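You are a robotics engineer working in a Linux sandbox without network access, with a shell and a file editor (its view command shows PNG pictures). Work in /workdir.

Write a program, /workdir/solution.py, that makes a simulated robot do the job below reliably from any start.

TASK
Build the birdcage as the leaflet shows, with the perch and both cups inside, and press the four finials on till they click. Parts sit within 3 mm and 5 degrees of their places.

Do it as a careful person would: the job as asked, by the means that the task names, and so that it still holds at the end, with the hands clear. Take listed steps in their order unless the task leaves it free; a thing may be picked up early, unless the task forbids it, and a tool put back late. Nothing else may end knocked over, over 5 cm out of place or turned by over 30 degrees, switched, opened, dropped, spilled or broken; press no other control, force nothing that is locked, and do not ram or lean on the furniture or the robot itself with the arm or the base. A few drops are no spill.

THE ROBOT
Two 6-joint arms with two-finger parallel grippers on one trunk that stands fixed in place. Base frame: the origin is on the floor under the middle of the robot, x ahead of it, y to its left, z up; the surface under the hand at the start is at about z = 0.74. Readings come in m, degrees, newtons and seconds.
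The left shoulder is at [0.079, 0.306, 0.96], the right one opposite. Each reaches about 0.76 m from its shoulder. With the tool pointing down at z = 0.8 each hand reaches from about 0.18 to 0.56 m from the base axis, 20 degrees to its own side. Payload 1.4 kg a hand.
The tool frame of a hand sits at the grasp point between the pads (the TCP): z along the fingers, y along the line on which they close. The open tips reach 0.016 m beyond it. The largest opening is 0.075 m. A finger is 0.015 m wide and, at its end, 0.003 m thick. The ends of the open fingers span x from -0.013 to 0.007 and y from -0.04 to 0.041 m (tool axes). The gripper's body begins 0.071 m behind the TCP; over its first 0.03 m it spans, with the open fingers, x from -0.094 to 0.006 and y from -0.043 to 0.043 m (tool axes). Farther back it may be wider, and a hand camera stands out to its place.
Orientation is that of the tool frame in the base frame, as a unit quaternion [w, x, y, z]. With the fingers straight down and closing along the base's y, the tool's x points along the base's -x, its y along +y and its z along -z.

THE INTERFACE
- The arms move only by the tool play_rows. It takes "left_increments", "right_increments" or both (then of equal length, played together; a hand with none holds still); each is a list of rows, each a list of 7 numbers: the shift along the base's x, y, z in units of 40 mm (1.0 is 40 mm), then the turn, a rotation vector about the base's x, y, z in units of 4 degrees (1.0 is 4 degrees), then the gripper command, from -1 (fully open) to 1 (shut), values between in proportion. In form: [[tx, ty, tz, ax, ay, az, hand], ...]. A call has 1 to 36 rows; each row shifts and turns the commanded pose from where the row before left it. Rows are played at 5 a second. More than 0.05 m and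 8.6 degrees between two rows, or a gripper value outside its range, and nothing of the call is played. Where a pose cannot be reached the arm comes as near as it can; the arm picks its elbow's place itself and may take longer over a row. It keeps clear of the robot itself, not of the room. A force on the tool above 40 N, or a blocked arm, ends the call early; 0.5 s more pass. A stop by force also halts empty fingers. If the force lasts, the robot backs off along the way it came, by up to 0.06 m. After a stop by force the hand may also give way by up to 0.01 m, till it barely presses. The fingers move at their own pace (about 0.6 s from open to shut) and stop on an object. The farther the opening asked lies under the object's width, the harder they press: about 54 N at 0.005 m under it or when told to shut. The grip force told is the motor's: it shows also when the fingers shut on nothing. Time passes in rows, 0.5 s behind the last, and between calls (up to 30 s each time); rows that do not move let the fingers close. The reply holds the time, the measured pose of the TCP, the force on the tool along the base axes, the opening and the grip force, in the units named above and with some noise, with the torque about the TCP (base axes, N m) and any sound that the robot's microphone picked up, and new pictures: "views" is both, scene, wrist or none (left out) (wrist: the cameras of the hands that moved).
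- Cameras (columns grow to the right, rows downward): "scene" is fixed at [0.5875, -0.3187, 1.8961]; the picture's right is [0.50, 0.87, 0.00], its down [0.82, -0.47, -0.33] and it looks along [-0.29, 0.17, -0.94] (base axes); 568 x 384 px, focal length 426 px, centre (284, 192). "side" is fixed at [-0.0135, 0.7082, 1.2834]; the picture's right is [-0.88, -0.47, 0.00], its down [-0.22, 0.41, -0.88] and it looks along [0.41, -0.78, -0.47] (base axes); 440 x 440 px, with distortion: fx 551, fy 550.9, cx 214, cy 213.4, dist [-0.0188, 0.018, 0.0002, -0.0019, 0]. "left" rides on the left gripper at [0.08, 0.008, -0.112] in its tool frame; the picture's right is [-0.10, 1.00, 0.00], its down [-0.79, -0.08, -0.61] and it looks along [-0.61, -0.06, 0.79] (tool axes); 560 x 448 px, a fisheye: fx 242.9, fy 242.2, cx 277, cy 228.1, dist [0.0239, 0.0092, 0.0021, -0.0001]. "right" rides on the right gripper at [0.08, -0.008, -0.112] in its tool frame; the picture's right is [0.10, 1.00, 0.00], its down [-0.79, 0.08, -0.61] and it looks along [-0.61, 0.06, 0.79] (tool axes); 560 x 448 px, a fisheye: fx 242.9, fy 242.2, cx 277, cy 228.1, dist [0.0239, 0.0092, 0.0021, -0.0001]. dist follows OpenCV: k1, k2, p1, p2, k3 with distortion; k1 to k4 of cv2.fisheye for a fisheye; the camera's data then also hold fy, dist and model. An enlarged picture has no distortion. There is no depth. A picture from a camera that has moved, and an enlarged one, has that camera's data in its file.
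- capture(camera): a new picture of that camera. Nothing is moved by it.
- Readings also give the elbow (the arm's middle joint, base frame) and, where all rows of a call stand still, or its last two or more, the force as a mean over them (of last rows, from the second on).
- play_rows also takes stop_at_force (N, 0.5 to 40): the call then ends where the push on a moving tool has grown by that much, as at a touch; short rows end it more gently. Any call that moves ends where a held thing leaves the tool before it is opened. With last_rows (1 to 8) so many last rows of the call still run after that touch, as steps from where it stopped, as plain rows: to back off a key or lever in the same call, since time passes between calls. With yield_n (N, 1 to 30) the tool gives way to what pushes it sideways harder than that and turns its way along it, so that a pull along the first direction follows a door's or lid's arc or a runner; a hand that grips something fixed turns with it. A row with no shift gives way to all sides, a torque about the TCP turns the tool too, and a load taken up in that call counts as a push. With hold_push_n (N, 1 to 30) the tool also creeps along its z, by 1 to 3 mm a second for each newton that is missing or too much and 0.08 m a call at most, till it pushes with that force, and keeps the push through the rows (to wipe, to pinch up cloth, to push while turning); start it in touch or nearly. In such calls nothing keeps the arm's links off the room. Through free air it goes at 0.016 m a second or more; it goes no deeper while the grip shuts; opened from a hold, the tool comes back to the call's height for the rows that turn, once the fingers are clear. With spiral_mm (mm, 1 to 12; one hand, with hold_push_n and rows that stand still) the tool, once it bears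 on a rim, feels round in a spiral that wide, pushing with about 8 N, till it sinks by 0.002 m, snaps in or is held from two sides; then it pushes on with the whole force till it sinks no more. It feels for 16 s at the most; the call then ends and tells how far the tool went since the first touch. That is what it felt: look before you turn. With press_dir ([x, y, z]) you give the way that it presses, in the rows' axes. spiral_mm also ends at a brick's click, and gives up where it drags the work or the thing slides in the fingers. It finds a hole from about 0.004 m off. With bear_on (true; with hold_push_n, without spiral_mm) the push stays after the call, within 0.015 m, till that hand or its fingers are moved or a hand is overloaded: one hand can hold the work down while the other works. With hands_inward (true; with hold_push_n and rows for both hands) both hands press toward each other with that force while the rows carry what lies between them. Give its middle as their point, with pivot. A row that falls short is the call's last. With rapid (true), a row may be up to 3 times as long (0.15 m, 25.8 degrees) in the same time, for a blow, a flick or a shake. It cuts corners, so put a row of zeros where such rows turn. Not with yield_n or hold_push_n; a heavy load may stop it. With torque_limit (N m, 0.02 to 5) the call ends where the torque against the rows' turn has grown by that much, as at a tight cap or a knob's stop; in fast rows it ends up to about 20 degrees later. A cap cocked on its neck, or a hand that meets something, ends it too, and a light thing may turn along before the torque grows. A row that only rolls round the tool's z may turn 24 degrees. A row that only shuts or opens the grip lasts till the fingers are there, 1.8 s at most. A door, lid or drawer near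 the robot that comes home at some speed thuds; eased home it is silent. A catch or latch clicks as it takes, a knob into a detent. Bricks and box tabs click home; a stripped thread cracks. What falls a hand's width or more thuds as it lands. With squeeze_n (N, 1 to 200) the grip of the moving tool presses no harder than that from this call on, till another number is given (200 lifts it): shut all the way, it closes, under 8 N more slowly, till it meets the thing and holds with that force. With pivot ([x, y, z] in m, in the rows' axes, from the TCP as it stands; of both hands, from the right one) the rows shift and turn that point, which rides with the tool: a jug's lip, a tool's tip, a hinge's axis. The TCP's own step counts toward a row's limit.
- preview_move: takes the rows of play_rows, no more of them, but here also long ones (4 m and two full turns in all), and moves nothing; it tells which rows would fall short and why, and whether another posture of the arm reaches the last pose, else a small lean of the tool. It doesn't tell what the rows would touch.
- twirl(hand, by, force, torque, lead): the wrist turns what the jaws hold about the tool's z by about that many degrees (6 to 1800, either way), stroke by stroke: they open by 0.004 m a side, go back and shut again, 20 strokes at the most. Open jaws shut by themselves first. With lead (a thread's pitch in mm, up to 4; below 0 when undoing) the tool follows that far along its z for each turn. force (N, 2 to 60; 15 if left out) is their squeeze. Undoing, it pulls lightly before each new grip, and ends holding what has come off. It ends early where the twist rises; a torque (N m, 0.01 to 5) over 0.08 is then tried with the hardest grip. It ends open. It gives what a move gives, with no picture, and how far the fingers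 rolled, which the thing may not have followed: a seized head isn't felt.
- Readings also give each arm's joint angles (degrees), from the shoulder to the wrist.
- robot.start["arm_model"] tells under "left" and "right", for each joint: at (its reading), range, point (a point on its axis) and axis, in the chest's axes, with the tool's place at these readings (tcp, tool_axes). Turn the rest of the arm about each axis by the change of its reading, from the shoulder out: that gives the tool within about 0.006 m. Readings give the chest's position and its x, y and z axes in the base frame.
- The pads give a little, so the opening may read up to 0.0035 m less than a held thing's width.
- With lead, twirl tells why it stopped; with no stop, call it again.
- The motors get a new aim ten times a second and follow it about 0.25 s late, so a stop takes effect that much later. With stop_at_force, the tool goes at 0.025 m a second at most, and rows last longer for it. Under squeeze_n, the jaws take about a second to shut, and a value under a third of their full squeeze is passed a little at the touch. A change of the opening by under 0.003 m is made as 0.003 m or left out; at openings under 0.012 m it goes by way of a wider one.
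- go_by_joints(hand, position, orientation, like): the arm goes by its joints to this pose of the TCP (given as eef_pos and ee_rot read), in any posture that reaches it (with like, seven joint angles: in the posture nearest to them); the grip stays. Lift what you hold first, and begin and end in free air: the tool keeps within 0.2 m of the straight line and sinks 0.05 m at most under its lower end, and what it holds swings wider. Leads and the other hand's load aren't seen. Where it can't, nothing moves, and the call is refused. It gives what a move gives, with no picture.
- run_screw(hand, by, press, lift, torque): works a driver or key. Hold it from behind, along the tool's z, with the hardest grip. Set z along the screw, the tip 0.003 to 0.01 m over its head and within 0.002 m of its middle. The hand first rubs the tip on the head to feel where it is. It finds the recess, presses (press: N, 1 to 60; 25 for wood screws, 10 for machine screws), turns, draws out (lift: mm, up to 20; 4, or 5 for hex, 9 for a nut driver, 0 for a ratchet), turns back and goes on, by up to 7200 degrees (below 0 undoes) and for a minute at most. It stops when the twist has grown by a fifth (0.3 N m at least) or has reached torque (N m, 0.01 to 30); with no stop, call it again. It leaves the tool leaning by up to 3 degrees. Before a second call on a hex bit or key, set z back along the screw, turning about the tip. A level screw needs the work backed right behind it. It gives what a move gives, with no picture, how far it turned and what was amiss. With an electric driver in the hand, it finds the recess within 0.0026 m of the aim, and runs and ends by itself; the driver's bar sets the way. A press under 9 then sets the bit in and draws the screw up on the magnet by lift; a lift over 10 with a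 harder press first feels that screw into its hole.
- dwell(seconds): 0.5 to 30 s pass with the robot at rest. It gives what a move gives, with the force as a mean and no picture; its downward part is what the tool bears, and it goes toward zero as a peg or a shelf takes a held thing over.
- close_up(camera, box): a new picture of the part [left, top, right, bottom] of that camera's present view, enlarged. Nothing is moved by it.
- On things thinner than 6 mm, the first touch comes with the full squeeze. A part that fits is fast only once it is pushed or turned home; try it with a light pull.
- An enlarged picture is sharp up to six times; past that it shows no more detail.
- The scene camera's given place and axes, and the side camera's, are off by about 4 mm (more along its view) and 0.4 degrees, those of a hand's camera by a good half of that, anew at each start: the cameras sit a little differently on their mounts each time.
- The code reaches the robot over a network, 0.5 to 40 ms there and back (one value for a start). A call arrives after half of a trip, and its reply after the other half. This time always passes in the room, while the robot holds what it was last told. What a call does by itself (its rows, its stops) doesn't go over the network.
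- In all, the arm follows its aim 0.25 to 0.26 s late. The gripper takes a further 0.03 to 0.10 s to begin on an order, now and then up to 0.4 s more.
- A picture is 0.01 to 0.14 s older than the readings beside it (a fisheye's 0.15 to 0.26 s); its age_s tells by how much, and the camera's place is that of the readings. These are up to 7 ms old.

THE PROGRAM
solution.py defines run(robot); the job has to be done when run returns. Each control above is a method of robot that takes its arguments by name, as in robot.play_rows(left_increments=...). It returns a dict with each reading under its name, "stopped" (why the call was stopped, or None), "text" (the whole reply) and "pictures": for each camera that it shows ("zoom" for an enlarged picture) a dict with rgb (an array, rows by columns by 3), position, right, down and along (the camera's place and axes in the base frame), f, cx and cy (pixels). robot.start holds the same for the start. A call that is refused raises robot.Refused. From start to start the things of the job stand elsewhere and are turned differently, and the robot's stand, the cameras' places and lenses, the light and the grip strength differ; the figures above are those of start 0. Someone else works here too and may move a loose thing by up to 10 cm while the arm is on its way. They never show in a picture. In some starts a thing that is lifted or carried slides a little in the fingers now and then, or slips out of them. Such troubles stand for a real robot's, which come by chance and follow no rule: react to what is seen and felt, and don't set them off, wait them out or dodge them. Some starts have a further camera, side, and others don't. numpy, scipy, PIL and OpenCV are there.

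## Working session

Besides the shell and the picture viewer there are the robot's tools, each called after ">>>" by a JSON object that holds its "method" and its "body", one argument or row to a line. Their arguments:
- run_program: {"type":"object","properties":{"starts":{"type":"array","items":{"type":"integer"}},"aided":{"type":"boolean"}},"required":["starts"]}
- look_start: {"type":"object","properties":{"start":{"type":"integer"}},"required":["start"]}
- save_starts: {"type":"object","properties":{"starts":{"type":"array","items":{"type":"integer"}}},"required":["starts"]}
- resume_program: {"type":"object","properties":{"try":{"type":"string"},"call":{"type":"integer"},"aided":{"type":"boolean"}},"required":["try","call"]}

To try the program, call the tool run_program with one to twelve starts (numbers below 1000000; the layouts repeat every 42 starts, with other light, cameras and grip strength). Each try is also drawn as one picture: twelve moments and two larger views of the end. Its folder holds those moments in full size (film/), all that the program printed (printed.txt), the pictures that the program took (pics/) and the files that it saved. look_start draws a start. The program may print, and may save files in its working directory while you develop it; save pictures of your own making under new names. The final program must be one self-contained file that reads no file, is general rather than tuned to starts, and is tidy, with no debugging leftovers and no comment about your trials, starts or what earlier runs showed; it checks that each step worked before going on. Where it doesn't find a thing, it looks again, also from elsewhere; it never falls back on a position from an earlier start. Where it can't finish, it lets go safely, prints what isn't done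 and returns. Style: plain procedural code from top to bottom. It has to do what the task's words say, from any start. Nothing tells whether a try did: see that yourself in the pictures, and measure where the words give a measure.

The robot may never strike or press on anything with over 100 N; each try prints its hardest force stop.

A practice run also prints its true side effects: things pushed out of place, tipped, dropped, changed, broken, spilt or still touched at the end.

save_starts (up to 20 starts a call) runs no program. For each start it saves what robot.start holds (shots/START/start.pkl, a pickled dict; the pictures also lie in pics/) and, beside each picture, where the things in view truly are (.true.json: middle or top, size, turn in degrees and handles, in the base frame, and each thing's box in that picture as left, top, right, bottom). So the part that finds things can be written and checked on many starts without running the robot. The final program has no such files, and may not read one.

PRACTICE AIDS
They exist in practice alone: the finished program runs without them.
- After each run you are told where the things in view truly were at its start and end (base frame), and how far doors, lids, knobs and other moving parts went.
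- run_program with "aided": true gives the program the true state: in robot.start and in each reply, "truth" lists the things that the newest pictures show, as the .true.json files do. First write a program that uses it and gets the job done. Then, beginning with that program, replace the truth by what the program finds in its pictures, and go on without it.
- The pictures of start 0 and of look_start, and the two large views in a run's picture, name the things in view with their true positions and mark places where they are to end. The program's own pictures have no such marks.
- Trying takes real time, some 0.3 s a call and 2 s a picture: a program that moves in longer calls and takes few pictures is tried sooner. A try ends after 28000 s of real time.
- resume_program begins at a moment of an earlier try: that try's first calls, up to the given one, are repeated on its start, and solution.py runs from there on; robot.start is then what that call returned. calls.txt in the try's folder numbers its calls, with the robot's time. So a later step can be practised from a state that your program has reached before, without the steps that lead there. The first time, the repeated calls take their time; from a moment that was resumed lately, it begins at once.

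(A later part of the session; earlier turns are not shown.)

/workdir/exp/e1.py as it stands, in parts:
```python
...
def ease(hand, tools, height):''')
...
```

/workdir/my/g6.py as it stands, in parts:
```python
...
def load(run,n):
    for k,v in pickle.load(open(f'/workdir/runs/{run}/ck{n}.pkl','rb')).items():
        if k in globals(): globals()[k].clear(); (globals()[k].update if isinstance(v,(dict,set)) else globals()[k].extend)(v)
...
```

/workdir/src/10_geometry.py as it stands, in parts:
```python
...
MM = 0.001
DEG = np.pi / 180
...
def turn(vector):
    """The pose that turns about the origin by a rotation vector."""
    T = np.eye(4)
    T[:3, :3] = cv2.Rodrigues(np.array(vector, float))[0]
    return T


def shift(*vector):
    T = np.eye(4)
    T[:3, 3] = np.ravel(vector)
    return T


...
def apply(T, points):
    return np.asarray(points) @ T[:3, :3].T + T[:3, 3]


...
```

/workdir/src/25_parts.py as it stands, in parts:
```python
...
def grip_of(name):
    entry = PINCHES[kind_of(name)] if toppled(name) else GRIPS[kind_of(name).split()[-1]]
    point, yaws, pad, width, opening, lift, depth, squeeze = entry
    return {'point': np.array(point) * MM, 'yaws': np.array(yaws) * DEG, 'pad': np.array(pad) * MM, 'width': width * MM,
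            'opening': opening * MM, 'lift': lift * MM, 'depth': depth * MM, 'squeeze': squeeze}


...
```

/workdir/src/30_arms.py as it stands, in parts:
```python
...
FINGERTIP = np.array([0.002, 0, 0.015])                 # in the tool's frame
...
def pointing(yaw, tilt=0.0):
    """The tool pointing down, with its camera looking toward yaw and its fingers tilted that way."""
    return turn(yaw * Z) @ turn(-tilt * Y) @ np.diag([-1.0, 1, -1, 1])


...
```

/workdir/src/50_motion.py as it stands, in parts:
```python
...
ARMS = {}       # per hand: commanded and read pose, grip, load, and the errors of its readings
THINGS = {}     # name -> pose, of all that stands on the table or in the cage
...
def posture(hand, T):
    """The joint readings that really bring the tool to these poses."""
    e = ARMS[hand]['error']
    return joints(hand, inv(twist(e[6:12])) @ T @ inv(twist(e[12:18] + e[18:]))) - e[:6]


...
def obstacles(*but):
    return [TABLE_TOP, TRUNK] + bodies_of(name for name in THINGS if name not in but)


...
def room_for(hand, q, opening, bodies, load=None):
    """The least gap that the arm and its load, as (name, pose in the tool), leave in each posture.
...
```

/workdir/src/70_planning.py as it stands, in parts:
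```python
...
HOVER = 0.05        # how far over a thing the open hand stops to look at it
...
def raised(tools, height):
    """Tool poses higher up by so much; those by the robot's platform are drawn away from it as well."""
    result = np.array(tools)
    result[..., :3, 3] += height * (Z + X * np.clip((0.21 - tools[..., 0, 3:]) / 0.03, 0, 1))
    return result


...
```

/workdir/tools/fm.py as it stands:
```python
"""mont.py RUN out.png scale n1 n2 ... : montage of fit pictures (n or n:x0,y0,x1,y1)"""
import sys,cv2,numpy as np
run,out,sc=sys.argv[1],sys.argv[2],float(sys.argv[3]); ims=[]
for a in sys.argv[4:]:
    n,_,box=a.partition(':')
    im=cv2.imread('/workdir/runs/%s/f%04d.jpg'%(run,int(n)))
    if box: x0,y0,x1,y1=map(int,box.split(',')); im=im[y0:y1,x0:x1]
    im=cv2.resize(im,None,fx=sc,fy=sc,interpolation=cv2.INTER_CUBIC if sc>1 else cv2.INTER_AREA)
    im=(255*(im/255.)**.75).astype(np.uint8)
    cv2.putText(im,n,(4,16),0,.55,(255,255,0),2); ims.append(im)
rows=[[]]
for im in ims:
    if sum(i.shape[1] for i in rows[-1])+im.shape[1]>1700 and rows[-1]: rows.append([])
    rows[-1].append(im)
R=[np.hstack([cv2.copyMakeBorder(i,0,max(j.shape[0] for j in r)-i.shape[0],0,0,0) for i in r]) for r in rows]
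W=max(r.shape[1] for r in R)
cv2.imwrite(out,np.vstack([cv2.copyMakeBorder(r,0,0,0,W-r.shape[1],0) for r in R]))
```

View /workdir/runs/041_start191/film.png

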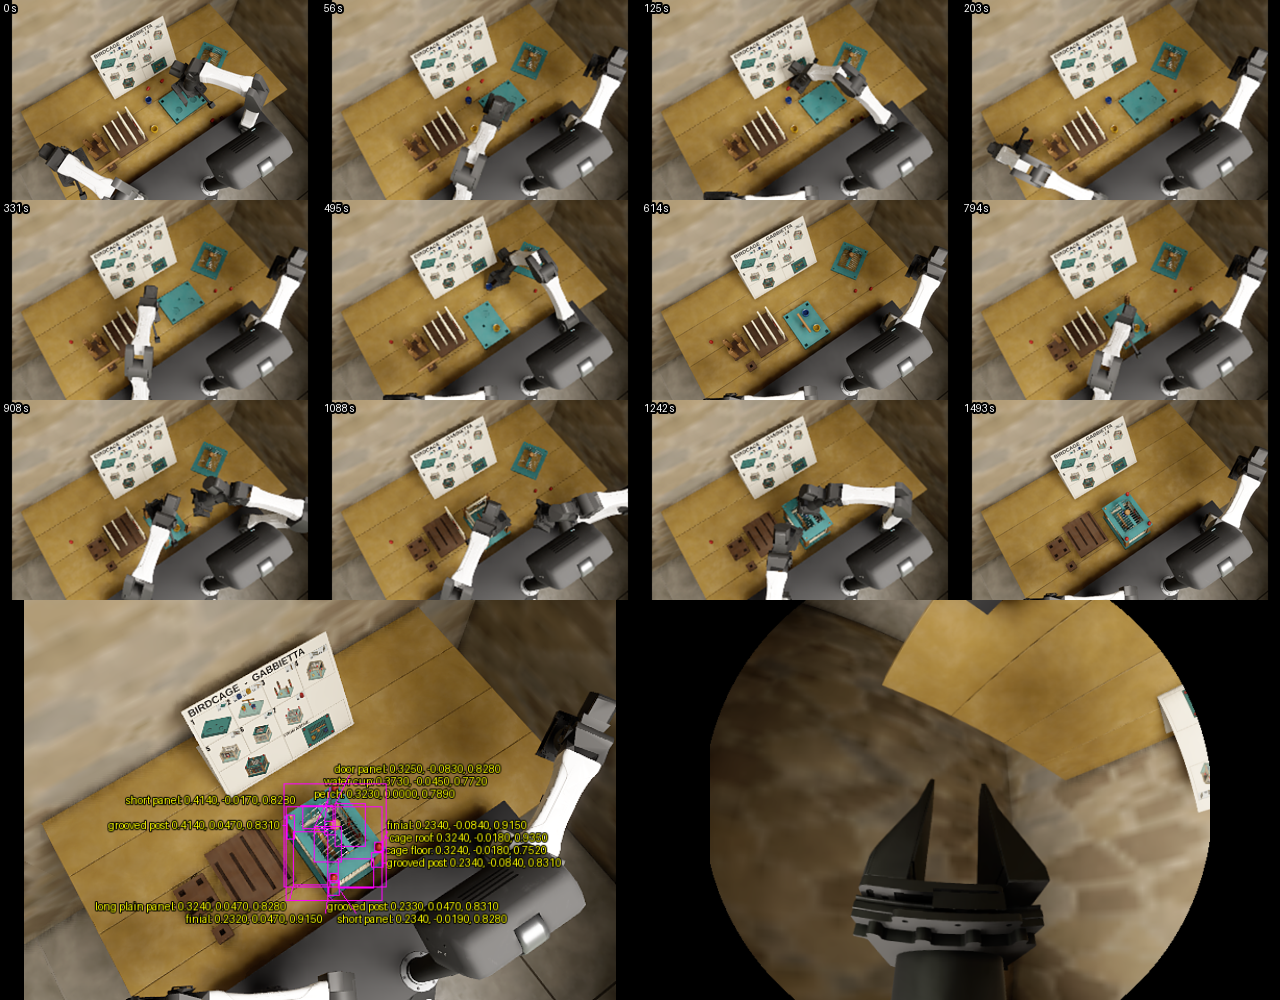

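```bash
cd /workdir; python3 tools/fm.py 041_start191 my/a.png 0.8 155 156; grep -n -E "finial|FOUND|SPOT" runs/041_start191/dev.txt | sed -n '1,400p' | grep -v " fit " | sed -n '1,60p' | cut -c1-200; ls runs/041_start191/ck*.pkl | tr '\n' ' '; cat src/30_arms.py
```

```text
49:   7.0 #14 finial 1 [ 0.5379 -0.1398  0.749 ] -70.3
50:   7.0 #14 finial 2 [ 0.551  -0.0683  0.749 ] 116.9
51:   7.0 #14 finial 3 [ 0.195  -0.2296  0.749 ] -72.8
52:   7.0 #14 finial 4 [ 0.1889 -0.2902  0.749 ] -177.9
63:  77.0 #33 TAKE finial 1 right 1.78 [ 22.  54.  79.  34.   3. -89.]>[ -1.  18. 145.   2.  -5. -63.] to [ 324. -352.  749.]/-120
71: 118.8 #37 REST finial 1 ('[0.5 3.5 0. ] [ 0.   0.  -0.1]', 'lies')
76: 128.0 #48 PATH finial 1 0.03 3 0.1s rows 20
78: 137.4 #55 LETGO finial 1 [-0.   0.5 -1.9] [-0.1  0.1  0.2] [-3.7  0.9  8.1]
86: 141.0 #60 REST finial 1 ('[ 2.6 -0.3  0. ] [0.  0.  0.3]', 'lies')
88: 141.0 #60 TAKE finial 1 right 2.61 [-30.  27. 136.  19.  43. -92.]>[-34.  47. 110.  46.  26.  50.] to [ 320. -360.  742.]/90
96: 145.5 #63 REST finial 1 ('[-0.8 -1.   0. ] [-0.  -0.   0.1]', 'lies')
104: 152.8 #71 PATH finial 1 0.03 3 0.3s rows 36
108: 165.7 #78 LETGO finial 1 [-0.5  0.6 -1.1] [ 0.4  0.4 -0.1] [-1.8 -2.4  5.9]
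116: 169.3 #83 REST finial 1 ('[ 0.1 -0.2 -1.6] [10.  -0.  -0.1]', 'stands')
118: 169.3 #83 TAKE finial 2 left 2.44 [-30.  63.  67.   9. -25.  23.]>[ 32.  63.  67.  51. -27. -90.] to [520. 440. 743.]/-60
126: 183.4 #89 REST finial 2 ('[1.2 3.1 0. ] [ 0.  -0.  -0.8]', 'lies')
134: 190.7 #97 PATH finial 2 0.03 3 0.2s rows 40
138: 204.4 #104 LETGO finial 2 [ 0.1 -0.4 -0.2] [-0.4 -0.  -0. ] [-2.2  0.6  5.1]
146: 208.0 #109 REST finial 2 ('[ 0.4  1.8 -3.1] [-17.3 -10.    0. ]', 'stands')
148: 208.0 #109 TAKE finial 3 right 1.81 [ 12.  20. 144.  32.  -4.  84.]>[-15.  21. 141.   8. -12. -47.] to [ 272. -444.  749.]/30
156: 217.1 #113 REST finial 3 ('[-3.8 -0.9  0. ] [0.  0.  0.4]', 'lies')
161: 226.0 #123 PATH finial 3 0.03 3 0.3s rows 32
163: 239.0 #131 LETGO finial 3 [-0.8 -0.9 -1.9] [-0.4  0.2  0.1] [-1.9  2.9 13.5]
171: 242.6 #136 REST finial 3 ('[ 0.5 -2.4  0. ] [-0.  -0.   0.4]', 'lies')
173: 242.6 #136 TAKE finial 3 right 2.68 [-14.  40. 114.  42. -16. -43.]>[ -6.  24. 146.   2. -52.  79.] to [ 280. -440.  743.]/-90
181: 246.9 #139 REST finial 3 ('[-1.4  1.1  0. ] [-0.  -0.   0.6]', 'lies')
186: 256.3 #150 PATH finial 3 0.03 3 0.1s rows 30
190: 267.2 #156 LETGO finial 3 [-1.7 -0.6  1.2] [-0.5  0.5  0.1] [-1.3  4.8  9.6]
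198: 270.8 #161 REST finial 3 ('[ 3.6 -2.4 -3.1] [-20.    0.9  -5.2]', 'stands')
200: 270.8 #161 TAKE finial 4 right 1.69 [ 12.  39. 127.  45.  -4.  -4.]>[-74.  32. 140.   8.  28.  93.] to [ 231. -520.  749.]/0
208: 281.5 #166 REST finial 4 ('[-2.6  0.2  0. ] [ 0.  -0.   1.3]', 'lies')
215: 290.7 #175 TROUBLE the finial 4 is not where it was
823:1283.0 #870 CHECKPOINT finial 1
824:1283.0 #870 TAKE finial 1 right 4.00 [-13.  24. 132.  23. -12.  76.]>[ 51.   4. 113.  54.  -3.   6.] to [228. -87. 902.]/-135
832:1301.2 #876 REST finial 1 ('[ 1.1 -2.6  0. ] [0.  0.  0.1]', 'stands')
837:1308.1 #884 PATH finial 1 0.03 3 0.0s rows 29
849:1343.6 #916 LETGO finial 1 [-0.7 -0.2  0.3] [0.2 0.  0.3] [-2.2 -1.8  4.6]
852:1347.6 #920 SITS finial 1
853:1347.6 #920 CHECKPOINT finial 1
854:1347.6 #920 TAKE finial 2 left 3.99 [ 19.  57.  71.  38.   1. -12.]>[-54.   4. 112.  50.   3. -24.] to [229.  43. 902.]/-120
862:1360.4 #924 REST finial 2 ('[2.6 0.7 0. ] [0. 0. 0.]', 'stands')
867:1367.8 #933 PATH finial 2 0.03 3 0.1s rows 30
879:1400.7 #962 LETGO finial 2 [ 0.6 -0.4 -0.1] [-0.5 -0.4 -0.1] [-1.4  2.   9.8]
882:1404.5 #966 SITS finial 2
883:1404.5 #966 CHECKPOINT finial 1
884:1404.5 #966 TAKE finial 3 right 3.96 [-25.  21. 137.  16. -21.  68.]>[ 33.  26.  86.  53. -12.  31.] to [408. -89. 902.]/-0
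892:1420.9 #970 REST finial 3 ('[-1.   2.9  0. ] [ 0.   0.  -0.3]', 'stands')
897:1428.0 #978 PATH finial 3 0.03 1 0.0s rows 17
909:1455.5 #1004 LETGO finial 3 [ 0.9 -0.4  0.2] [ 0.4 -0.9  0.3] [-4.  -2.5  6.1]
912:1459.3 #1008 SITS finial 3
913:1459.3 #1008 CHECKPOINT finial 1
914:1459.3 #1008 TROUBLE out of reach: finial 4
915:1459.3 #1008 CHECKPOINT finial 1
916:1459.3 #1008 TROUBLE out of reach: finial 4
917:1459.3 #1008 CHECKPOINT finial 1
918:1459.3 #1008 TROUBLE out of reach: finial 4
919:1459.3 #1008 CHECKPOINT finial 1
920:1459.3 #1008 TROUBLE out of reach: finial 4
921:1459.3 #1008 CHECKPOINT finial 1
922:1459.3 #1008 TROUBLE out of reach: finial 4
runs/041_start191/ck1008.pkl runs/041_start191/ck109.pkl runs/041_start191/ck136.pkl runs/041_start191/ck161.pkl runs/041_start191/ck190.pkl runs/041_start191/ck215.pkl runs/041_start191/ck245.pkl runs/041_start191/ck284.pkl runs/041_start191/ck307.pkl runs/041_start191/ck33.pkl runs/041_start191/ck332.pkl runs/041_start191/ck369.pkl runs/041_start191/ck405.pkl runs/041_start191/ck456.pkl runs/041_start191/ck498.pkl runs/041_start191/ck540.pkl runs/041_start191/ck579.pkl runs/041_start191/ck60.pkl runs/041_start191/ck634.pkl runs/041_start191/ck688.pkl runs/041_start191/ck745.pkl runs/041_start191/ck805.pkl runs/041_start191/ck83.pkl runs/041_start191/ck870.pkl runs/041_start191/ck920.pkl runs/041_start191/ck966.pkl # ---------------------------------------------------------------- the arms

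SIDE = {'left': 1, 'right': -1}
LOWEST = np.array([-140, -88, 27, -88, -88, -118]) * DEG
HIGHEST = np.array([140, 118, 175, 88, 88, 118]) * DEG
LINKS = [(2, 1, (0.06, 0, 0.96)), (1, 1, (0.02, 0, 0)), (1, 1, (0, 0, 0.264)), (1, 1, (-0.06, 0, 0.245)),
         (0, -1, (0, 0, 0.074)), (2, 1, (0, 0, 0))]      # axis, its sense, place on the link before
WRIST_TO_TOOL = shift(0.044, 0, 0.1663)
STIFFNESS = np.array([400, 400, 400, 40, 25, 25])       # of the joints, N m per radian
WIDEST = 0.075
FINGERTIP = np.array([0.002, 0, 0.015])                 # in the tool's frame


def frames(hand, q):
    """The frames of the six joints and of the tool, for one posture or many."""
    q = np.asarray(q)
    T, result = shift(0, 0.3 * SIDE[hand], 0), []
    for k, (axis, sense, offset) in enumerate(LINKS):
        step = np.tile(shift(offset), q.shape[:-1] + (1, 1))
        i, j = (axis + 1) % 3, (axis + 2) % 3
        step[..., i, i] = step[..., j, j] = np.cos(q[..., k])
        step[..., j, i] = sense * np.sin(q[..., k])
        step[..., i, j] = -step[..., j, i]
        T = T @ step
        result.append(T)
    return result + [T @ WRIST_TO_TOOL]


def joints(hand, T):
    """The posture for a tool pose; out of reach, its elbow angle is negative."""
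    x, z = T[..., :3, 0], T[..., :3, 2]
    wrist = (T @ inv(WRIST_TO_TOOL))[..., :3, 3] - [0.06, 0.3 * SIDE[hand], 0.96]
    azimuth = np.arctan2(wrist[..., 1], wrist[..., 0])
    c, s = np.cos(azimuth), np.sin(azimuth)
    pitch = np.arctan2(z[..., 0] * c + z[..., 1] * s, z[..., 2]) % (2 * np.pi)
    yaw = np.arcsin(np.clip(z[..., 1] * c - z[..., 0] * s, -1, 1))
    ahead = np.stack([np.cos(pitch) * c, np.cos(pitch) * s, -np.sin(pitch)], -1)
    roll = np.arctan2((ahead * np.cross(x, z)).sum(-1), (ahead * x).sum(-1))
    out = np.hypot(wrist[..., 0], wrist[..., 1]) - 0.02 - 0.074 * np.sin(pitch)
    up = wrist[..., 2] - 0.074 * np.cos(pitch)
    upper, fore = 0.264, np.hypot(0.06, 0.245)
    cosine = (out ** 2 + up ** 2 - upper ** 2 - fore ** 2) / (2 * upper * fore)
    bent = np.arccos(np.clip(cosine, -1, 1))
    shoulder = np.arctan2(out, up) - np.arctan2(fore * np.sin(bent), upper + fore * np.cos(bent))
    elbow = np.where(cosine > 1, -cosine, bent + np.arctan2(0.06, 0.245))
    return np.stack([azimuth, shoulder, elbow, pitch - shoulder - elbow, yaw, roll], -1)


def leeway(q):
    """How far a posture is from the joints' limits."""
    return np.minimum(q - LOWEST, HIGHEST - q).min(-1)


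def pointing(yaw, tilt=0.0):
    """The tool pointing down, with its camera looking toward yaw and its fingers tilted that way."""
    return turn(yaw * Z) @ turn(-tilt * Y) @ np.diag([-1.0, 1, -1, 1])


def hand_balls(hand, opening):
    """Balls (x, y, z, radius) that fill the fingers but for their very tips, the body and the camera."""
    rows = [(6, 2, -10, 4, 3), (0, 2.7, -15, 4, 3), (-9, 3.5, -20, 3, 3), (-19, 5, -25, 1, 3),
            (-32, 8, -36, -2, 3), (-46, 11, -62, -5, 4), (-62, 13, -80, -7, 4)]
    balls = [(x, side * (opening / MM / 2 + r), z, r) for z, r, back, front, count in rows
             for x in np.linspace(back, front, count) for side in (1, -1)]
    balls += [(x, y, -85, 17) for x in (-78, -44, -10) for y in (-28, 0, 28)]
    balls += [(-44, 0, -110, 38), (-44, 0, -140, 42), (-44, 0, -170, 50)]
    balls += [(78, 8 * SIDE[hand], -118, 23), (50, 0, -128, 14), (20, 0, -128, 14)]
    return np.array(balls) * MM


def arm_balls(hand, q):
    """Balls along the upper arm, the forearm and the wrist with its motor, for many postures."""
    links = frames(hand, q)
    f = [T[..., :3, 3] for T in links]
    middles = [f[a] + s * (f[a + 1] - f[a]) for a in (1, 2) for s in (0.25, 0.5, 0.75, 1)] + [(f[3] + f[4]) / 2]
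    middles += [f[4] - out * links[3][..., :3, 0] for out in (0.05, 0.082)]
    radii = np.broadcast_to([[0.05]] * 9 + [[0.042]] * 2, np.shape(q)[:-1] + (11, 1))
    return np.concatenate([np.stack(middles, -2), radii], -1)


def part_balls(part):
    """Balls on a grid that fill a part's blocks."""
    balls = []
    for low, high in part['blocks']:
        r = min((high - low).min() / 2, 0.01)
        lines = [np.linspace(a + r, b - r, int(np.ceil((b - a - 2 * r) / 0.022 - 1e-6)) + 1) for a, b in zip(low, high)]
        balls += [(*middle, r) for middle in itertools.product(*lines)]
    return np.array(balls)


def carried(T, balls):
    """Balls moved by one pose or by many."""
    middles = balls[..., :3] @ np.swapaxes(T[..., :3, :3], -1, -2) + T[..., None, :3, 3]
    return np.concatenate([middles, np.broadcast_to(balls[..., 3:], middles.shape[:-1] + (1,))], -1)


def gap(balls, bodies):
    """The least distance from each set of balls to the bodies, up to 0.05 m."""
    flat = balls.reshape(-1, 4)
    result = np.full(len(flat), 0.05)
    for part, T in bodies:
        local = (flat[:, :3] - T[:3, 3]) @ T[:3, :3]
        for low, high in part['blocks']:
            out = np.maximum(low - local, local - high)
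            far = out.max(1)
            near = np.nonzero(far - flat[:, 3] < result)[0]
            distance = norm(np.maximum(out[near], 0)) + np.minimum(far[near], 0) - flat[near, 3]
            result[near] = np.minimum(result[near], distance)
    return result.reshape(balls.shape[:-1]).min(-1)


def bulk(*blocks):
    part = shape()
    for low, high in blocks:
        box(part, low, high)
    return finish(part, *blocks)


TABLE_TOP = (bulk(((-500, -2000, 0), (2000, 2000, TABLE / MM))), np.eye(4))
TRUNK = (bulk(((-150, -440, 807), (169, 440, 877)), ((-60, -45, 880), (50, 45, 1400))), np.eye(4))
SHOULDERS = (bulk(*[((-10, y - 65, 880), (130, y + 65, 1010)) for y in (-300, 300)]), np.eye(4))
PLATFORM = (bulk(((-150, -430, 810), (168, 430, 875))), np.eye(4))
ARM_BULK = {1: bulk(((-45, -50, -40), (45, 50, 300))), 2: bulk(((-100, -50, -40), (40, 50, 285))),
            3: bulk(((-108, -35, 40), (40, 35, 108))),
            6: bulk(((-94, -50, -215), (6, 50, -50)), ((0, -25, -140), (95, 25, -100)),
                    ((-40, -25, -50), (6, 25, 14)))}      # by the index of the frame that carries it
```

View /workdir/my/a.png

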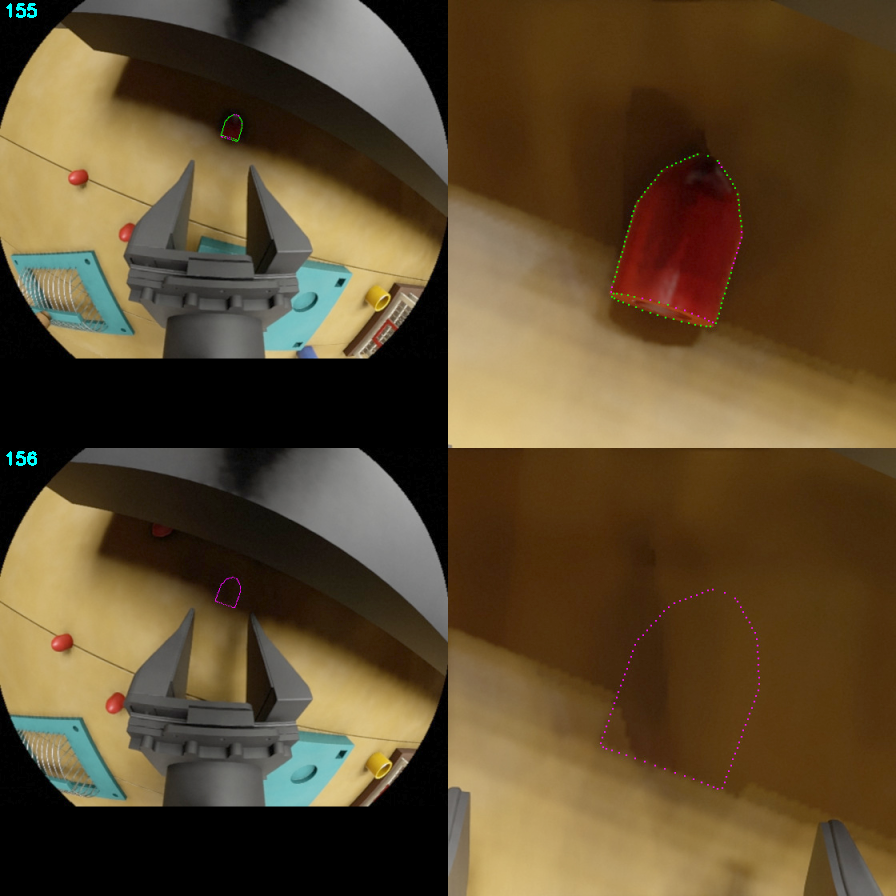

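```bash
cd /workdir; grep -n "def grip_of" -A32 src/25_parts.py; grep -n "ROUND" src/*.py | head -3; cat > my/u1.py <<'EOF'
exec(open('/workdir/my/g6.py').read().split("if __name__")[0])
load('041_start191',1008)
name='finial 4'; T0=THINGS[name]; print(T0.round(3), apply(T0,grip_of(name)['point']).round(4))
hand='right'; print((ARMS[hand]['error'][:6]/DEG).round(1),(ARMS[hand]['error'][6:9]/MM).round(1))
p=apply(T0,grip_of(name)['point']); op=grip_of(name)['opening']+0.011
for askew in (MM,4*MM):
  for roll in (0,7,14,20):
    keys=[(y,t,s) for y in range(0,360,15) for t in np.arange(-48,-20,1.5) for s in (1,-1)]
    tools=np.array([shift(p+[3*MM,0,askew])@turn(y*DEG*Z)@turn(s*roll*DEG*X)@pointing(0,t*DEG)@shift(4*MM*Z-FINGERTIP) for y,t,s in keys])
    e=ease(hand,tools,HOVER); ok=np.nonzero(e>-5)[0]
    way=np.array([raised(tools[ok],h) for h in np.linspace(0,HOVER,3)])
    room=room_for(hand,posture(hand,way),op,obstacles()).min(0)
    o=np.argsort(-room)[:4]
    print(askew,roll,[(keys[ok[k]],round(room[k]/MM,1)) for k in o],(room>2.5*MM).sum())
EOF
python3 my/u1.py | sed 's/np.float64//g'
```

```text
187:def grip_of(name):
188-    entry = PINCHES[kind_of(name)] if toppled(name) else GRIPS[kind_of(name).split()[-1]]
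189-    point, yaws, pad, width, opening, lift, depth, squeeze = entry
190-    return {'point': np.array(point) * MM, 'yaws': np.array(yaws) * DEG, 'pad': np.array(pad) * MM, 'width': width * MM,
191-            'opening': opening * MM, 'lift': lift * MM, 'depth': depth * MM, 'squeeze': squeeze}
192-
193-
194-def lying(name):
195-    """A round part on its side, with its top toward x."""
196-    grip = grip_of(name)
197-    return shift(grip['width'] / 2 * Z) @ turn(90 * DEG * Y) @ shift(-grip['point'])
198-
199-
src/25_parts.py:146:ROUND = range(0, 360, 15)
src/25_parts.py:155:SEATS = {**{name: seats([spot], FLOOR_TOP - RECESS_DEPTH, ROUND) for name, spot in RECESSES.items()},
src/25_parts.py:160:         'roof': seats([(0, 0)], ROOF_LEVEL, (0, 180)), 'finial': seats(CORNERS, ROOF_LEVEL + ROOF_PLATE, ROUND)}
[[ 0.     0.373  0.928  0.125]
 [-0.     0.928 -0.373 -0.361]
 [-1.     0.     0.     0.749]
 [ 0.     0.     0.     1.   ]] [ 0.1331 -0.3649  0.749 ]
[-0.9  0.3  0.6 -1.8  2.1 -0.4] [-4.5 -6.1  1. ]
0.001 0 [((0, (-36.0), -1), (-1.1)), ((0, (-36.0), 1), (-1.1)), ((0, (-37.5), -1), (-1.4)), ((0, (-37.5), 1), (-1.4))] 0
0.001 7 [((0, (-37.5), -1), (-1.5)), ((15, (-37.5), -1), (-1.9)), ((15, (-39.0), -1), (-2.1)), ((0, (-39.0), -1), (-2.1))] 0
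0.001 14 [((0, (-36.0), -1), (-3.5)), ((345, (-36.0), -1), (-3.5)), ((0, (-37.5), -1), (-3.9)), ((345, (-37.5), -1), (-3.9))] 0
0.001 20 [((345, (-33.0), -1), (-6.7)), ((0, (-34.5), -1), (-6.9)), ((345, (-34.5), -1), (-6.9)), ((0, (-36.0), -1), (-7.2))] 0
0.004 0 [((0, (-37.5), 1), (1.6)), ((0, (-37.5), -1), (1.6)), ((0, (-39.0), 1), (1.1)), ((0, (-39.0), -1), (1.1))] 0
0.004 7 [((0, (-37.5), -1), (0.9)), ((0, (-39.0), -1), (0.9)), ((0, (-37.5), 1), (-0.5)), ((0, (-36.0), 1), (-0.5))] 0
0.004 14 [((0, (-37.5), -1), (-1.2)), ((0, (-36.0), -1), (-2.7)), ((15, (-39.0), -1), (-3.4)), ((0, (-39.0), -1), (-3.4))] 0
0.004 20 [((0, (-36.0), -1), (-4.2)), ((0, (-37.5), -1), (-4.6)), ((345, (-37.5), -1), (-6.3)), ((0, (-34.5), -1), (-6.4))] 0
```

```bash
cd /workdir; cat src/60_survey.py src/64_survey.py; sed -n '235,250p' runs/041_start191/dev.txt | cut -c1-200;  python3 tools/fm.py 041_start191 my/a.png 0.8 172 179
```

```text
# ---------------------------------------------------------------- finding things from above

WORK_AREA = ((0.13, 0.76), (-0.8, 0.62))      # in x and in y


def landing(cam, points, height, bases):
    """The spots on the table, or on top of one of the bases, that show at these points from this height over them."""
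    pixels = project(cam, points)
    spots = on_level(cam, pixels, TABLE + height)
    for part, T in sorted(bodies_of(bases), key=lambda body: body[1][2, 3]):
        low, high = part['blocks'][0]
        higher = on_level(cam, pixels, T[2, 3] + high[2] + height)
        local = apply(inv(T), higher)
        spots = np.where(((local > low) & (local < high))[..., :2].all(-1, keepdims=True), higher, spots)
    return spots - height * Z


def covered(cam, points, bases=()):
    """Which points are out of the picture, or show behind or in front of a known thing other than the bases."""
    beyond = landing(cam, points, 2 * MM, bases) + 2 * MM * Z
    screens = [PLATFORM] + bodies_of(THINGS) + cam['screens']
    far = norm(points - cam['T'][:3, 3]) > cam.get('range', np.inf)
    return far | ~in_frame(cam, project(cam, points)) | hidden(cam['T'][:3, 3], beyond, screens)


def scan(cam, bodies, yaws, count, bases):
    """The likeliest few places for bodies that are given in a frame standing on the table."""
    size = norm(corners_of(bodies)[:, :2]).max()
    cell, grain = (0.11, 0.005) if size > 0.05 else (0.05, 0.002)
    colours = np.unique(np.hstack([part['edges'][:, 12] for part, _ in bodies])).astype(int)
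    fits = np.max([colour_map(cam, COLOURS[c]) for c in colours], 0)
    coloured = on_level(cam, np.argwhere(fits > 0.3)[:, ::-1], TABLE + 0.01)[:, :2]
    shifts = np.array(list(itertools.product(np.arange(-0.55 * cell, 0.55 * cell, grain), repeat=2)))
    found = []
    for middle in itertools.product(*(np.arange(low, high, cell) + cell / 2 for low, high in WORK_AREA)):
        if (np.abs(coloured - middle).max(1) < cell / 2 + size / 4).sum() < (100 if size > 0.05 else 2):
            continue
        spots = np.c_[shifts + middle, np.full(len(shifts), TABLE + 0.008)]
        free = shifts[~covered(cam, spots, bases)]
        level = int(np.clip(np.log2(grain * cam['f'] / norm(spots[0] - cam['T'][:3, 3])) + 0.6, 0, 3))
        for yaw in yaws if len(free) else []:
            moved = [(part, place(*middle, TABLE, yaw) @ T) for part, T in bodies]
            e = expected_edges(cam, moved, [], np.eye(6)[:2])
            pick = RNG.permutation(len(e['pixels']))[:200]
            if len(pick) > 20:
                score = match(cam, e, pick, free, level) / (len(pick) + 30)
                found.append((score.max(), *(free[score.argmax()] + middle), yaw))
    best = []
    for _, x, y, yaw in sorted(found, reverse=True):
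        if len(best) < count and all(np.hypot(x - T[0, 3], y - T[1, 3]) > min(size, 0.04) for T in best):
            best.append(place(x, y, TABLE, yaw))
    return best


def overlap(cam, part, T):
    """How well a body's silhouette and the patch of its colour round it cover each other, from 0 to 1."""
    hull = cv2.convexHull((project(cam, corners_of([(part, T)])) * 16).astype(np.int32))
    inside = cv2.fillConvexPoly(np.zeros(cam['rgb'].shape[:2], np.float32), hull, 1, shift=4)
    size = int(np.sqrt(inside.sum()) / 3) * 2 + 1
    seen = colour_map(cam, COLOURS[int(part['edges'][0, 12])]) * cv2.dilate(inside, np.ones((size, size)))
    return np.minimum(seen, inside).sum() / (np.maximum(seen, inside).sum() + 1)


def examine(robot, source, cam, guess, variants, favour=0.0):
    """Fit each variant of a thing to a close-up round a guess: the best one's share, index and place."""
    bodies = [[(part, guess @ T) for part, T in variant] for variant in variants]
    zoom = enlarged(robot, source, cam, corners_of(sum(bodies, [])))
    size = norm(corners_of(variants[0])[:, :2]).max()
    ahead = unit(guess[:3, 3] - cam['T'][:3, 3])
    twists = np.vstack([freedom(guess, (4, 4, 0), (0, 0, min(0.3 / size, 20))), np.r_[ahead * 6 * MM, 0, 0, 0]])
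    fits = [fit([zoom], variant, twists, [PLATFORM] + bodies_of(THINGS)) for variant in bodies]
    covers = [overlap(zoom, variant[0][0], f['move'] @ variant[0][1]) for f, variant in zip(fits, bodies)]
    k = int(np.argmax(np.array([f['share'] for f in fits]) + 2.5 * np.array(covers) + favour))
    T = fits[k]['move'] @ guess
    T = place(*on_level(cam, project(cam, T[:3, 3]), guess[2, 3]), yaw_of(T))
    return max(fits[k]['share'] * min(fits[k]['count'] / 40, 1), covers[k] - 0.3), k, T


def rests_of(name):
    """The ways a loose thing may lie on the table: the yaws to scan, and the poses to tell apart up close."""
    if name in FINIALS or name in CUPS and name in FALLEN:
        return np.arange(0, 360, 45), [turn(a * DEG * Z) @ lying(name) for a in range(0, 360, 60)] + [np.eye(4)]
    yaws = {'floor': np.arange(0, 180, 8), 'roof': np.arange(0, 180, 8), 'leaflet': np.arange(-15, 16, 5)}
    return yaws.get(name, [0]), [np.eye(4)] + [turn(np.pi * Z)] * (name == 'floor')


def parts_on(name):
    return {'rack': {part: IN_RACK[part] for part in racked()}, 'floor': PLACED}.get(name, {})


def enter(name, T):
    THINGS.update({name: T, **{part: T @ seat for part, seat in parts_on(name).items()}})


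def spot(robot, source, cam, names):
    """Look for things of one kind in a picture, and enter those that are found."""
    names = [name for name in names if name not in [*THINGS, *PLACED, *in_hand()]]
    if not names:
        return
    yaws, rests = rests_of(names[0])
    variants = [[(shape_of(name), rest @ T) for name, T in {names[0]: np.eye(4), **parts_on(names[0])}.items()]
                for rest in rests]
    bases = [base for base in ('floor', 'rack', 'roof') if base in THINGS and FALLEN & {*names} & {*CUPS, *FINIALS}]
    alike = bodies_of(name for name in [*FINIALS, 'door panel'] if name in THINGS and names[0] in FINIALS)
    doubtful = []
    for guess in scan(cam, variants[0], np.array(yaws) * DEG, len(names) + 3, bases):
        point = guess[:3, 3] + 0.008 * Z
        if names and not covered(cam, point[None], bases)[0]:
            guess[:3, 3] = landing(cam, point, 0.008, bases)
            share, k, T = examine(robot, source, cam, guess, variants)
            if hidden(cam['T'][:3, 3], T[None, :3, 3] + 0.008 * Z, alike, 8 * MM)[0]:
                continue
            if share > 0.55 and vacant(T):
                enter(names.pop(0), T @ rests[k])
            elif share > 0.35 and not any(norm((tried - T)[:2, 3]) < 0.025 for tried in SPOILT):
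                doubtful.append((share, T, rests[k]))
    for _, T, rest in sorted(doubtful, key=lambda d: -d[0]):
        if names and vacant(T):
            enter(names.pop(0), T @ rest)


def vacant(T):
    """Whether no known thing takes up this spot."""
    return gap(carried(T, np.array([[0, 0, 0.008, 0.0]])), bodies_of(THINGS)) > 3 * MM


def from_above(robot):
    for hand in ARMS:
        park(robot, hand)
    cam = camera(robot.capture(camera='scene')['pictures']['scene'])
    return dict(cam, screens=arm_bodies('left') + arm_bodies('right'))


def spot_all(robot, source, cam):
    for names in (['floor'], ['roof'], ['leaflet'], ['rack'], ['water cup'], FINIALS, ['seed cup']):
        spot(robot, source, cam, names)


def in_hand():
    return [arm['load'][0] for arm in ARMS.values() if arm['load']]


def racked():
    """The parts that ought to stand in the rack."""
    return [name for name in IN_RACK if name not in [*PLACED, *FALLEN, *in_hand()]]


def tumbled():
    """The parts of the rack that have got out of hand and are still to be fitted."""
    return [name for name in IN_RACK if name in FALLEN and name not in PLACED]


def missing():
    return [name for name in ['floor', 'rack', 'roof', *IN_RACK, *CUPS, *FINIALS] if name not in [*THINGS, *in_hand()]]


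def footing(name, T):
    """The level frame under a thing at this pose, on the table or on whatever it has landed on."""
    level = corners_of([(shape_of(name), T)])[:, 2].min()
    return place(*apply(T, grip_of(name)['point'])[:2], level if level > TABLE + 6 * MM else TABLE, yaw_of(T))


def loose():
    return [name for name in ['roof', *CUPS, *FINIALS] if name in THINGS and name not in PLACED
            and (name in FALLEN or footing(name, THINGS[name])[2, 3] == TABLE)]


def forget_moved(robot, cam):
    """Forget the loose things that a picture from above no longer shows at their places."""
    for name in loose():
        T = THINGS.pop(name)
        guess = footing(name, T)
        if covered(cam, guess[None, :3, 3] + 0.008 * Z)[0] \
                or examine(robot, 'scene', cam, guess, [[(shape_of(name), inv(guess) @ T)]])[0] > 0.4:
            THINGS[name] = T


def search_by_hand(robot, above):
    """Look for what is missing with the hands' cameras, above all where the picture from above is blind.

    The second row of views is low, so that it shows what has got under the robot's platform."""
    spots = np.array([(*xy, TABLE + 0.008) for xy in itertools.product(*(np.arange(*s, 0.02) for s in WORK_AREA))])
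    blind, screens = spots[covered(above, spots)], [PLATFORM] + bodies_of(THINGS)
    rows = (0.28, (0.22, 0.3)), (0.31, (0.08, 0.12)), (0.45, (0.22, 0.3)), (0.6, (0.22, 0.3))
    for (x, distances), y in itertools.product(rows, (-0.15, -0.45, 0.15)):
        hand = 'left' if y > 0 else 'right'
        options = viewpoints(hand, (x, y, TABLE), distances, 0.045) if missing() and not ARMS[hand]['load'] else []
        if len(options):
            near = blind[norm(blind[:, :2] - (x, y)) < 0.25]
            unseen = np.array([(hidden(T[:3, 3], near, screens) | (unit(near - T[:3, 3]) @ T[:3, 2] < 0.55)).sum()
                               for T in true_tool(hand, options) @ ARMS[hand]['mount']])
            score = np.minimum(leeway(options), 0.5) - 0.02 * unseen + RNG.normal(size=len(options)) * 0.1
            park(robot, other(hand))
            travel(robot, hand, options[score.argmax()])
            spot_all(robot, hand, dict(snapshot(robot, hand), range=0.52))


# ---------------------------------------------------------------- taking stock

def survey(robot, anew=False):
    """Find whatever is not known, from above and failing that with the hands' cameras."""
    if not (missing() or anew):
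        return
    above = from_above(robot)
    forget_moved(robot, above)
    spot_all(robot, 'scene', above)
    for name in [name for name in missing() if name in tumbled() and 'rack' in THINGS]:
        T = find_fallen(robot, above, name)     # where nothing has changed, it may have dropped back into its slot
        THINGS[name] = THINGS['rack'] @ IN_RACK[name] if T is None else T
    search_by_hand(robot, above)
    if missing():
        raise Trouble('nowhere to be seen: ' + ', '.join(missing()))


def wake(robot):
    for table in (THINGS, PLACED, FALLEN, SPOILT, BEFORE):
        table.clear()
    for hand in SIDE:
        T = reading(robot.start, hand)
        ARMS[hand] = {'aim': T, 'grip': -1.0, 'load': None, 'heard': '', 'error': np.zeros(len(ERROR_SPREAD)),
                      'doubt': np.diag(ERROR_SPREAD ** 2), 'looked from': joints(hand, T)}
    take_readings(robot.start)
    for hand in SIDE:
        find_mount(hand, robot.start['pictures'][hand])


 294.7 #185   fit 179 examine<spot ['finial'] x1 share 0.62 n 58 [-7.  -2.8 -0.4] [ 0.   0.  -0.8]
 294.7 #186   fit 180 examine<spot ['finial'] x1 share 0.30 n 69 [-2.1 -2.4  0.1] [  0.    0.  -14.8]
 294.7 #186   fit 181 examine<spot ['finial'] x1 share 0.15 n 72 [-4.   1.9 -0.1] [-0.  -0.   0.5]
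 294.7 #186   fit 182 examine<spot ['finial'] x1 share 0.23 n 92 [-7.1 -2.   0. ] [0.  0.  1.9]
 294.7 #186   fit 183 examine<spot ['finial'] x1 share 0.18 n 84 [-11.    2.1  -0.1] [ -0.   -0.  -14.8]
 294.7 #186   fit 184 examine<spot ['finial'] x1 share 0.30 n 73 [-11.7  -3.4   0.1] [ 0.  -0.   2.2]
 294.7 #186   fit 185 examine<spot ['finial'] x1 share 0.38 n 75 [-3.8 -2.6  0. ] [-0.  -0.   8.8]
 294.7 #186   fit 186 examine<spot ['finial'] x1 share 0.79 n 52 [-6.8 -1.8 -1.1] [ 0.   0.  -1.5]
 294.7 #187   fit 187 examine<spot ['finial'] x1 share 0.29 n 63 [ 6.2 12.   0.2] [  0.   -0.  -18.2]
 294.7 #187   fit 188 examine<spot ['finial'] x1 share 0.40 n 87 [8.2 4.1 0.2] [-0.   0.  -3.9]
 294.7 #187   fit 189 examine<spot ['finial'] x1 share 0.35 n 72 [12.6  6.3  0. ] [-0.   0.  -8.9]
 294.7 #187   fit 190 examine<spot ['finial'] x1 share 0.18 n 82 [ 8.  12.3  0.1] [0.  0.  7.9]
 294.7 #187   fit 191 examine<spot ['finial'] x1 share 0.28 n 104 [9.1 6.6 0.2] [-0.  -0.  -5.2]
 294.7 #187   fit 192 examine<spot ['finial'] x1 share 0.16 n 91 [3.7 7.7 0.1] [-0.   0.  -6.6]
 294.7 #187   fit 193 examine<spot ['finial'] x1 share 0.72 n 55 [8.9 6.7 0.1] [ 0.   0.  -0.1]
 303.6 #190   fit 194 examine<spot ['finial'] x1 share 0.97 n 77 [ -5.6 -21.5   1.3] [ 0.  -0.  23.1]
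```

View /workdir/my/a.png

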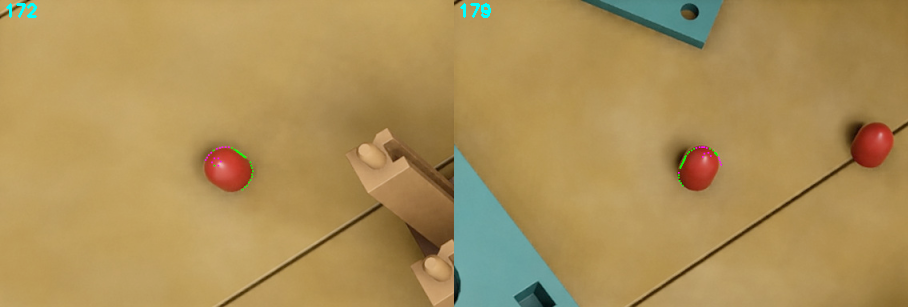

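```bash
cd /workdir; sed -n '250,262p' runs/041_start191/dev.txt | cut -c1-200;  python3 tools/fm.py 041_start191 my/a.png 0.6 194 195 196 200; grep -n "def on_level" -A8 src/40_vision.py
```

```text
 303.6 #190   fit 194 examine<spot ['finial'] x1 share 0.97 n 77 [ -5.6 -21.5   1.3] [ 0.  -0.  23.1]
 303.6 #190   fit 195 examine<spot ['finial'] x1 share 0.32 n 73 [ -4.4 -19.3   2.7] [  0.  -0. -11.]
 303.6 #190   fit 196 examine<spot ['finial'] x1 share 0.12 n 100 [  5.9 -24.1   2.7] [-0.  -0.  26.9]
 303.6 #190   fit 197 examine<spot ['finial'] x1 share 0.29 n 83 [ -1.2 -18.    1.7] [-0.   0.   9.4]
 303.6 #190   fit 198 examine<spot ['finial'] x1 share 0.23 n 78 [ -4.2 -21.7  -0.1] [ 0.   0.  -6.7]
 303.6 #190   fit 199 examine<spot ['finial'] x1 share 0.30 n 61 [ -5.1 -18.8   1.5] [-0.   0.  -8.4]
 303.6 #190   fit 200 examine<spot ['finial'] x1 share 0.22 n 63 [ -2.4 -19.3   1.7] [ 0.   0.  -3.8]
 303.6 #190 CHECKPOINT lay
 303.6 #190 TAKE seed cup left 3.88 [-40.  37. 106.  28.   2. -26.]>[-43.  18. 138.  15.  -8.  30.] to [240. 120. 740.]/-60
 322.0 #196   fit 201 locate<glance ['seed cup'] x2 share 0.81 n 330 [-1.9  1.7 -0.3] [-0.2  0.6 -0.3]
 323.8 #199   fit 202 locate<glance ['seed cup'] x2 share 0.79 n 310 [-0.1  0.1  0.2] [-0.   0.1 -0. ]
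 327.3 #201    SHUT 0.035 [ 1.2 -1.1 -0.4]
 329.1 #202 held 0.035 [ 0.3  0.  -1.7]
36:def on_level(cam, pixels, z):
37-    d = ray(cam, pixels)
38-    return cam['T'][:3, 3] + d * (z - cam['T'][2, 3]) / np.minimum(d[..., 2:], -1e-6)
39-
40-
41-def in_frame(cam, pixels, border=3):
42-    rows, columns = cam['rgb'].shape[:2]
43-    inside = (pixels > border).all(-1) & (pixels < [columns - 1 - border, rows - 1 - border]).all(-1)
44-    if cam['model'] == 'fisheye':
```

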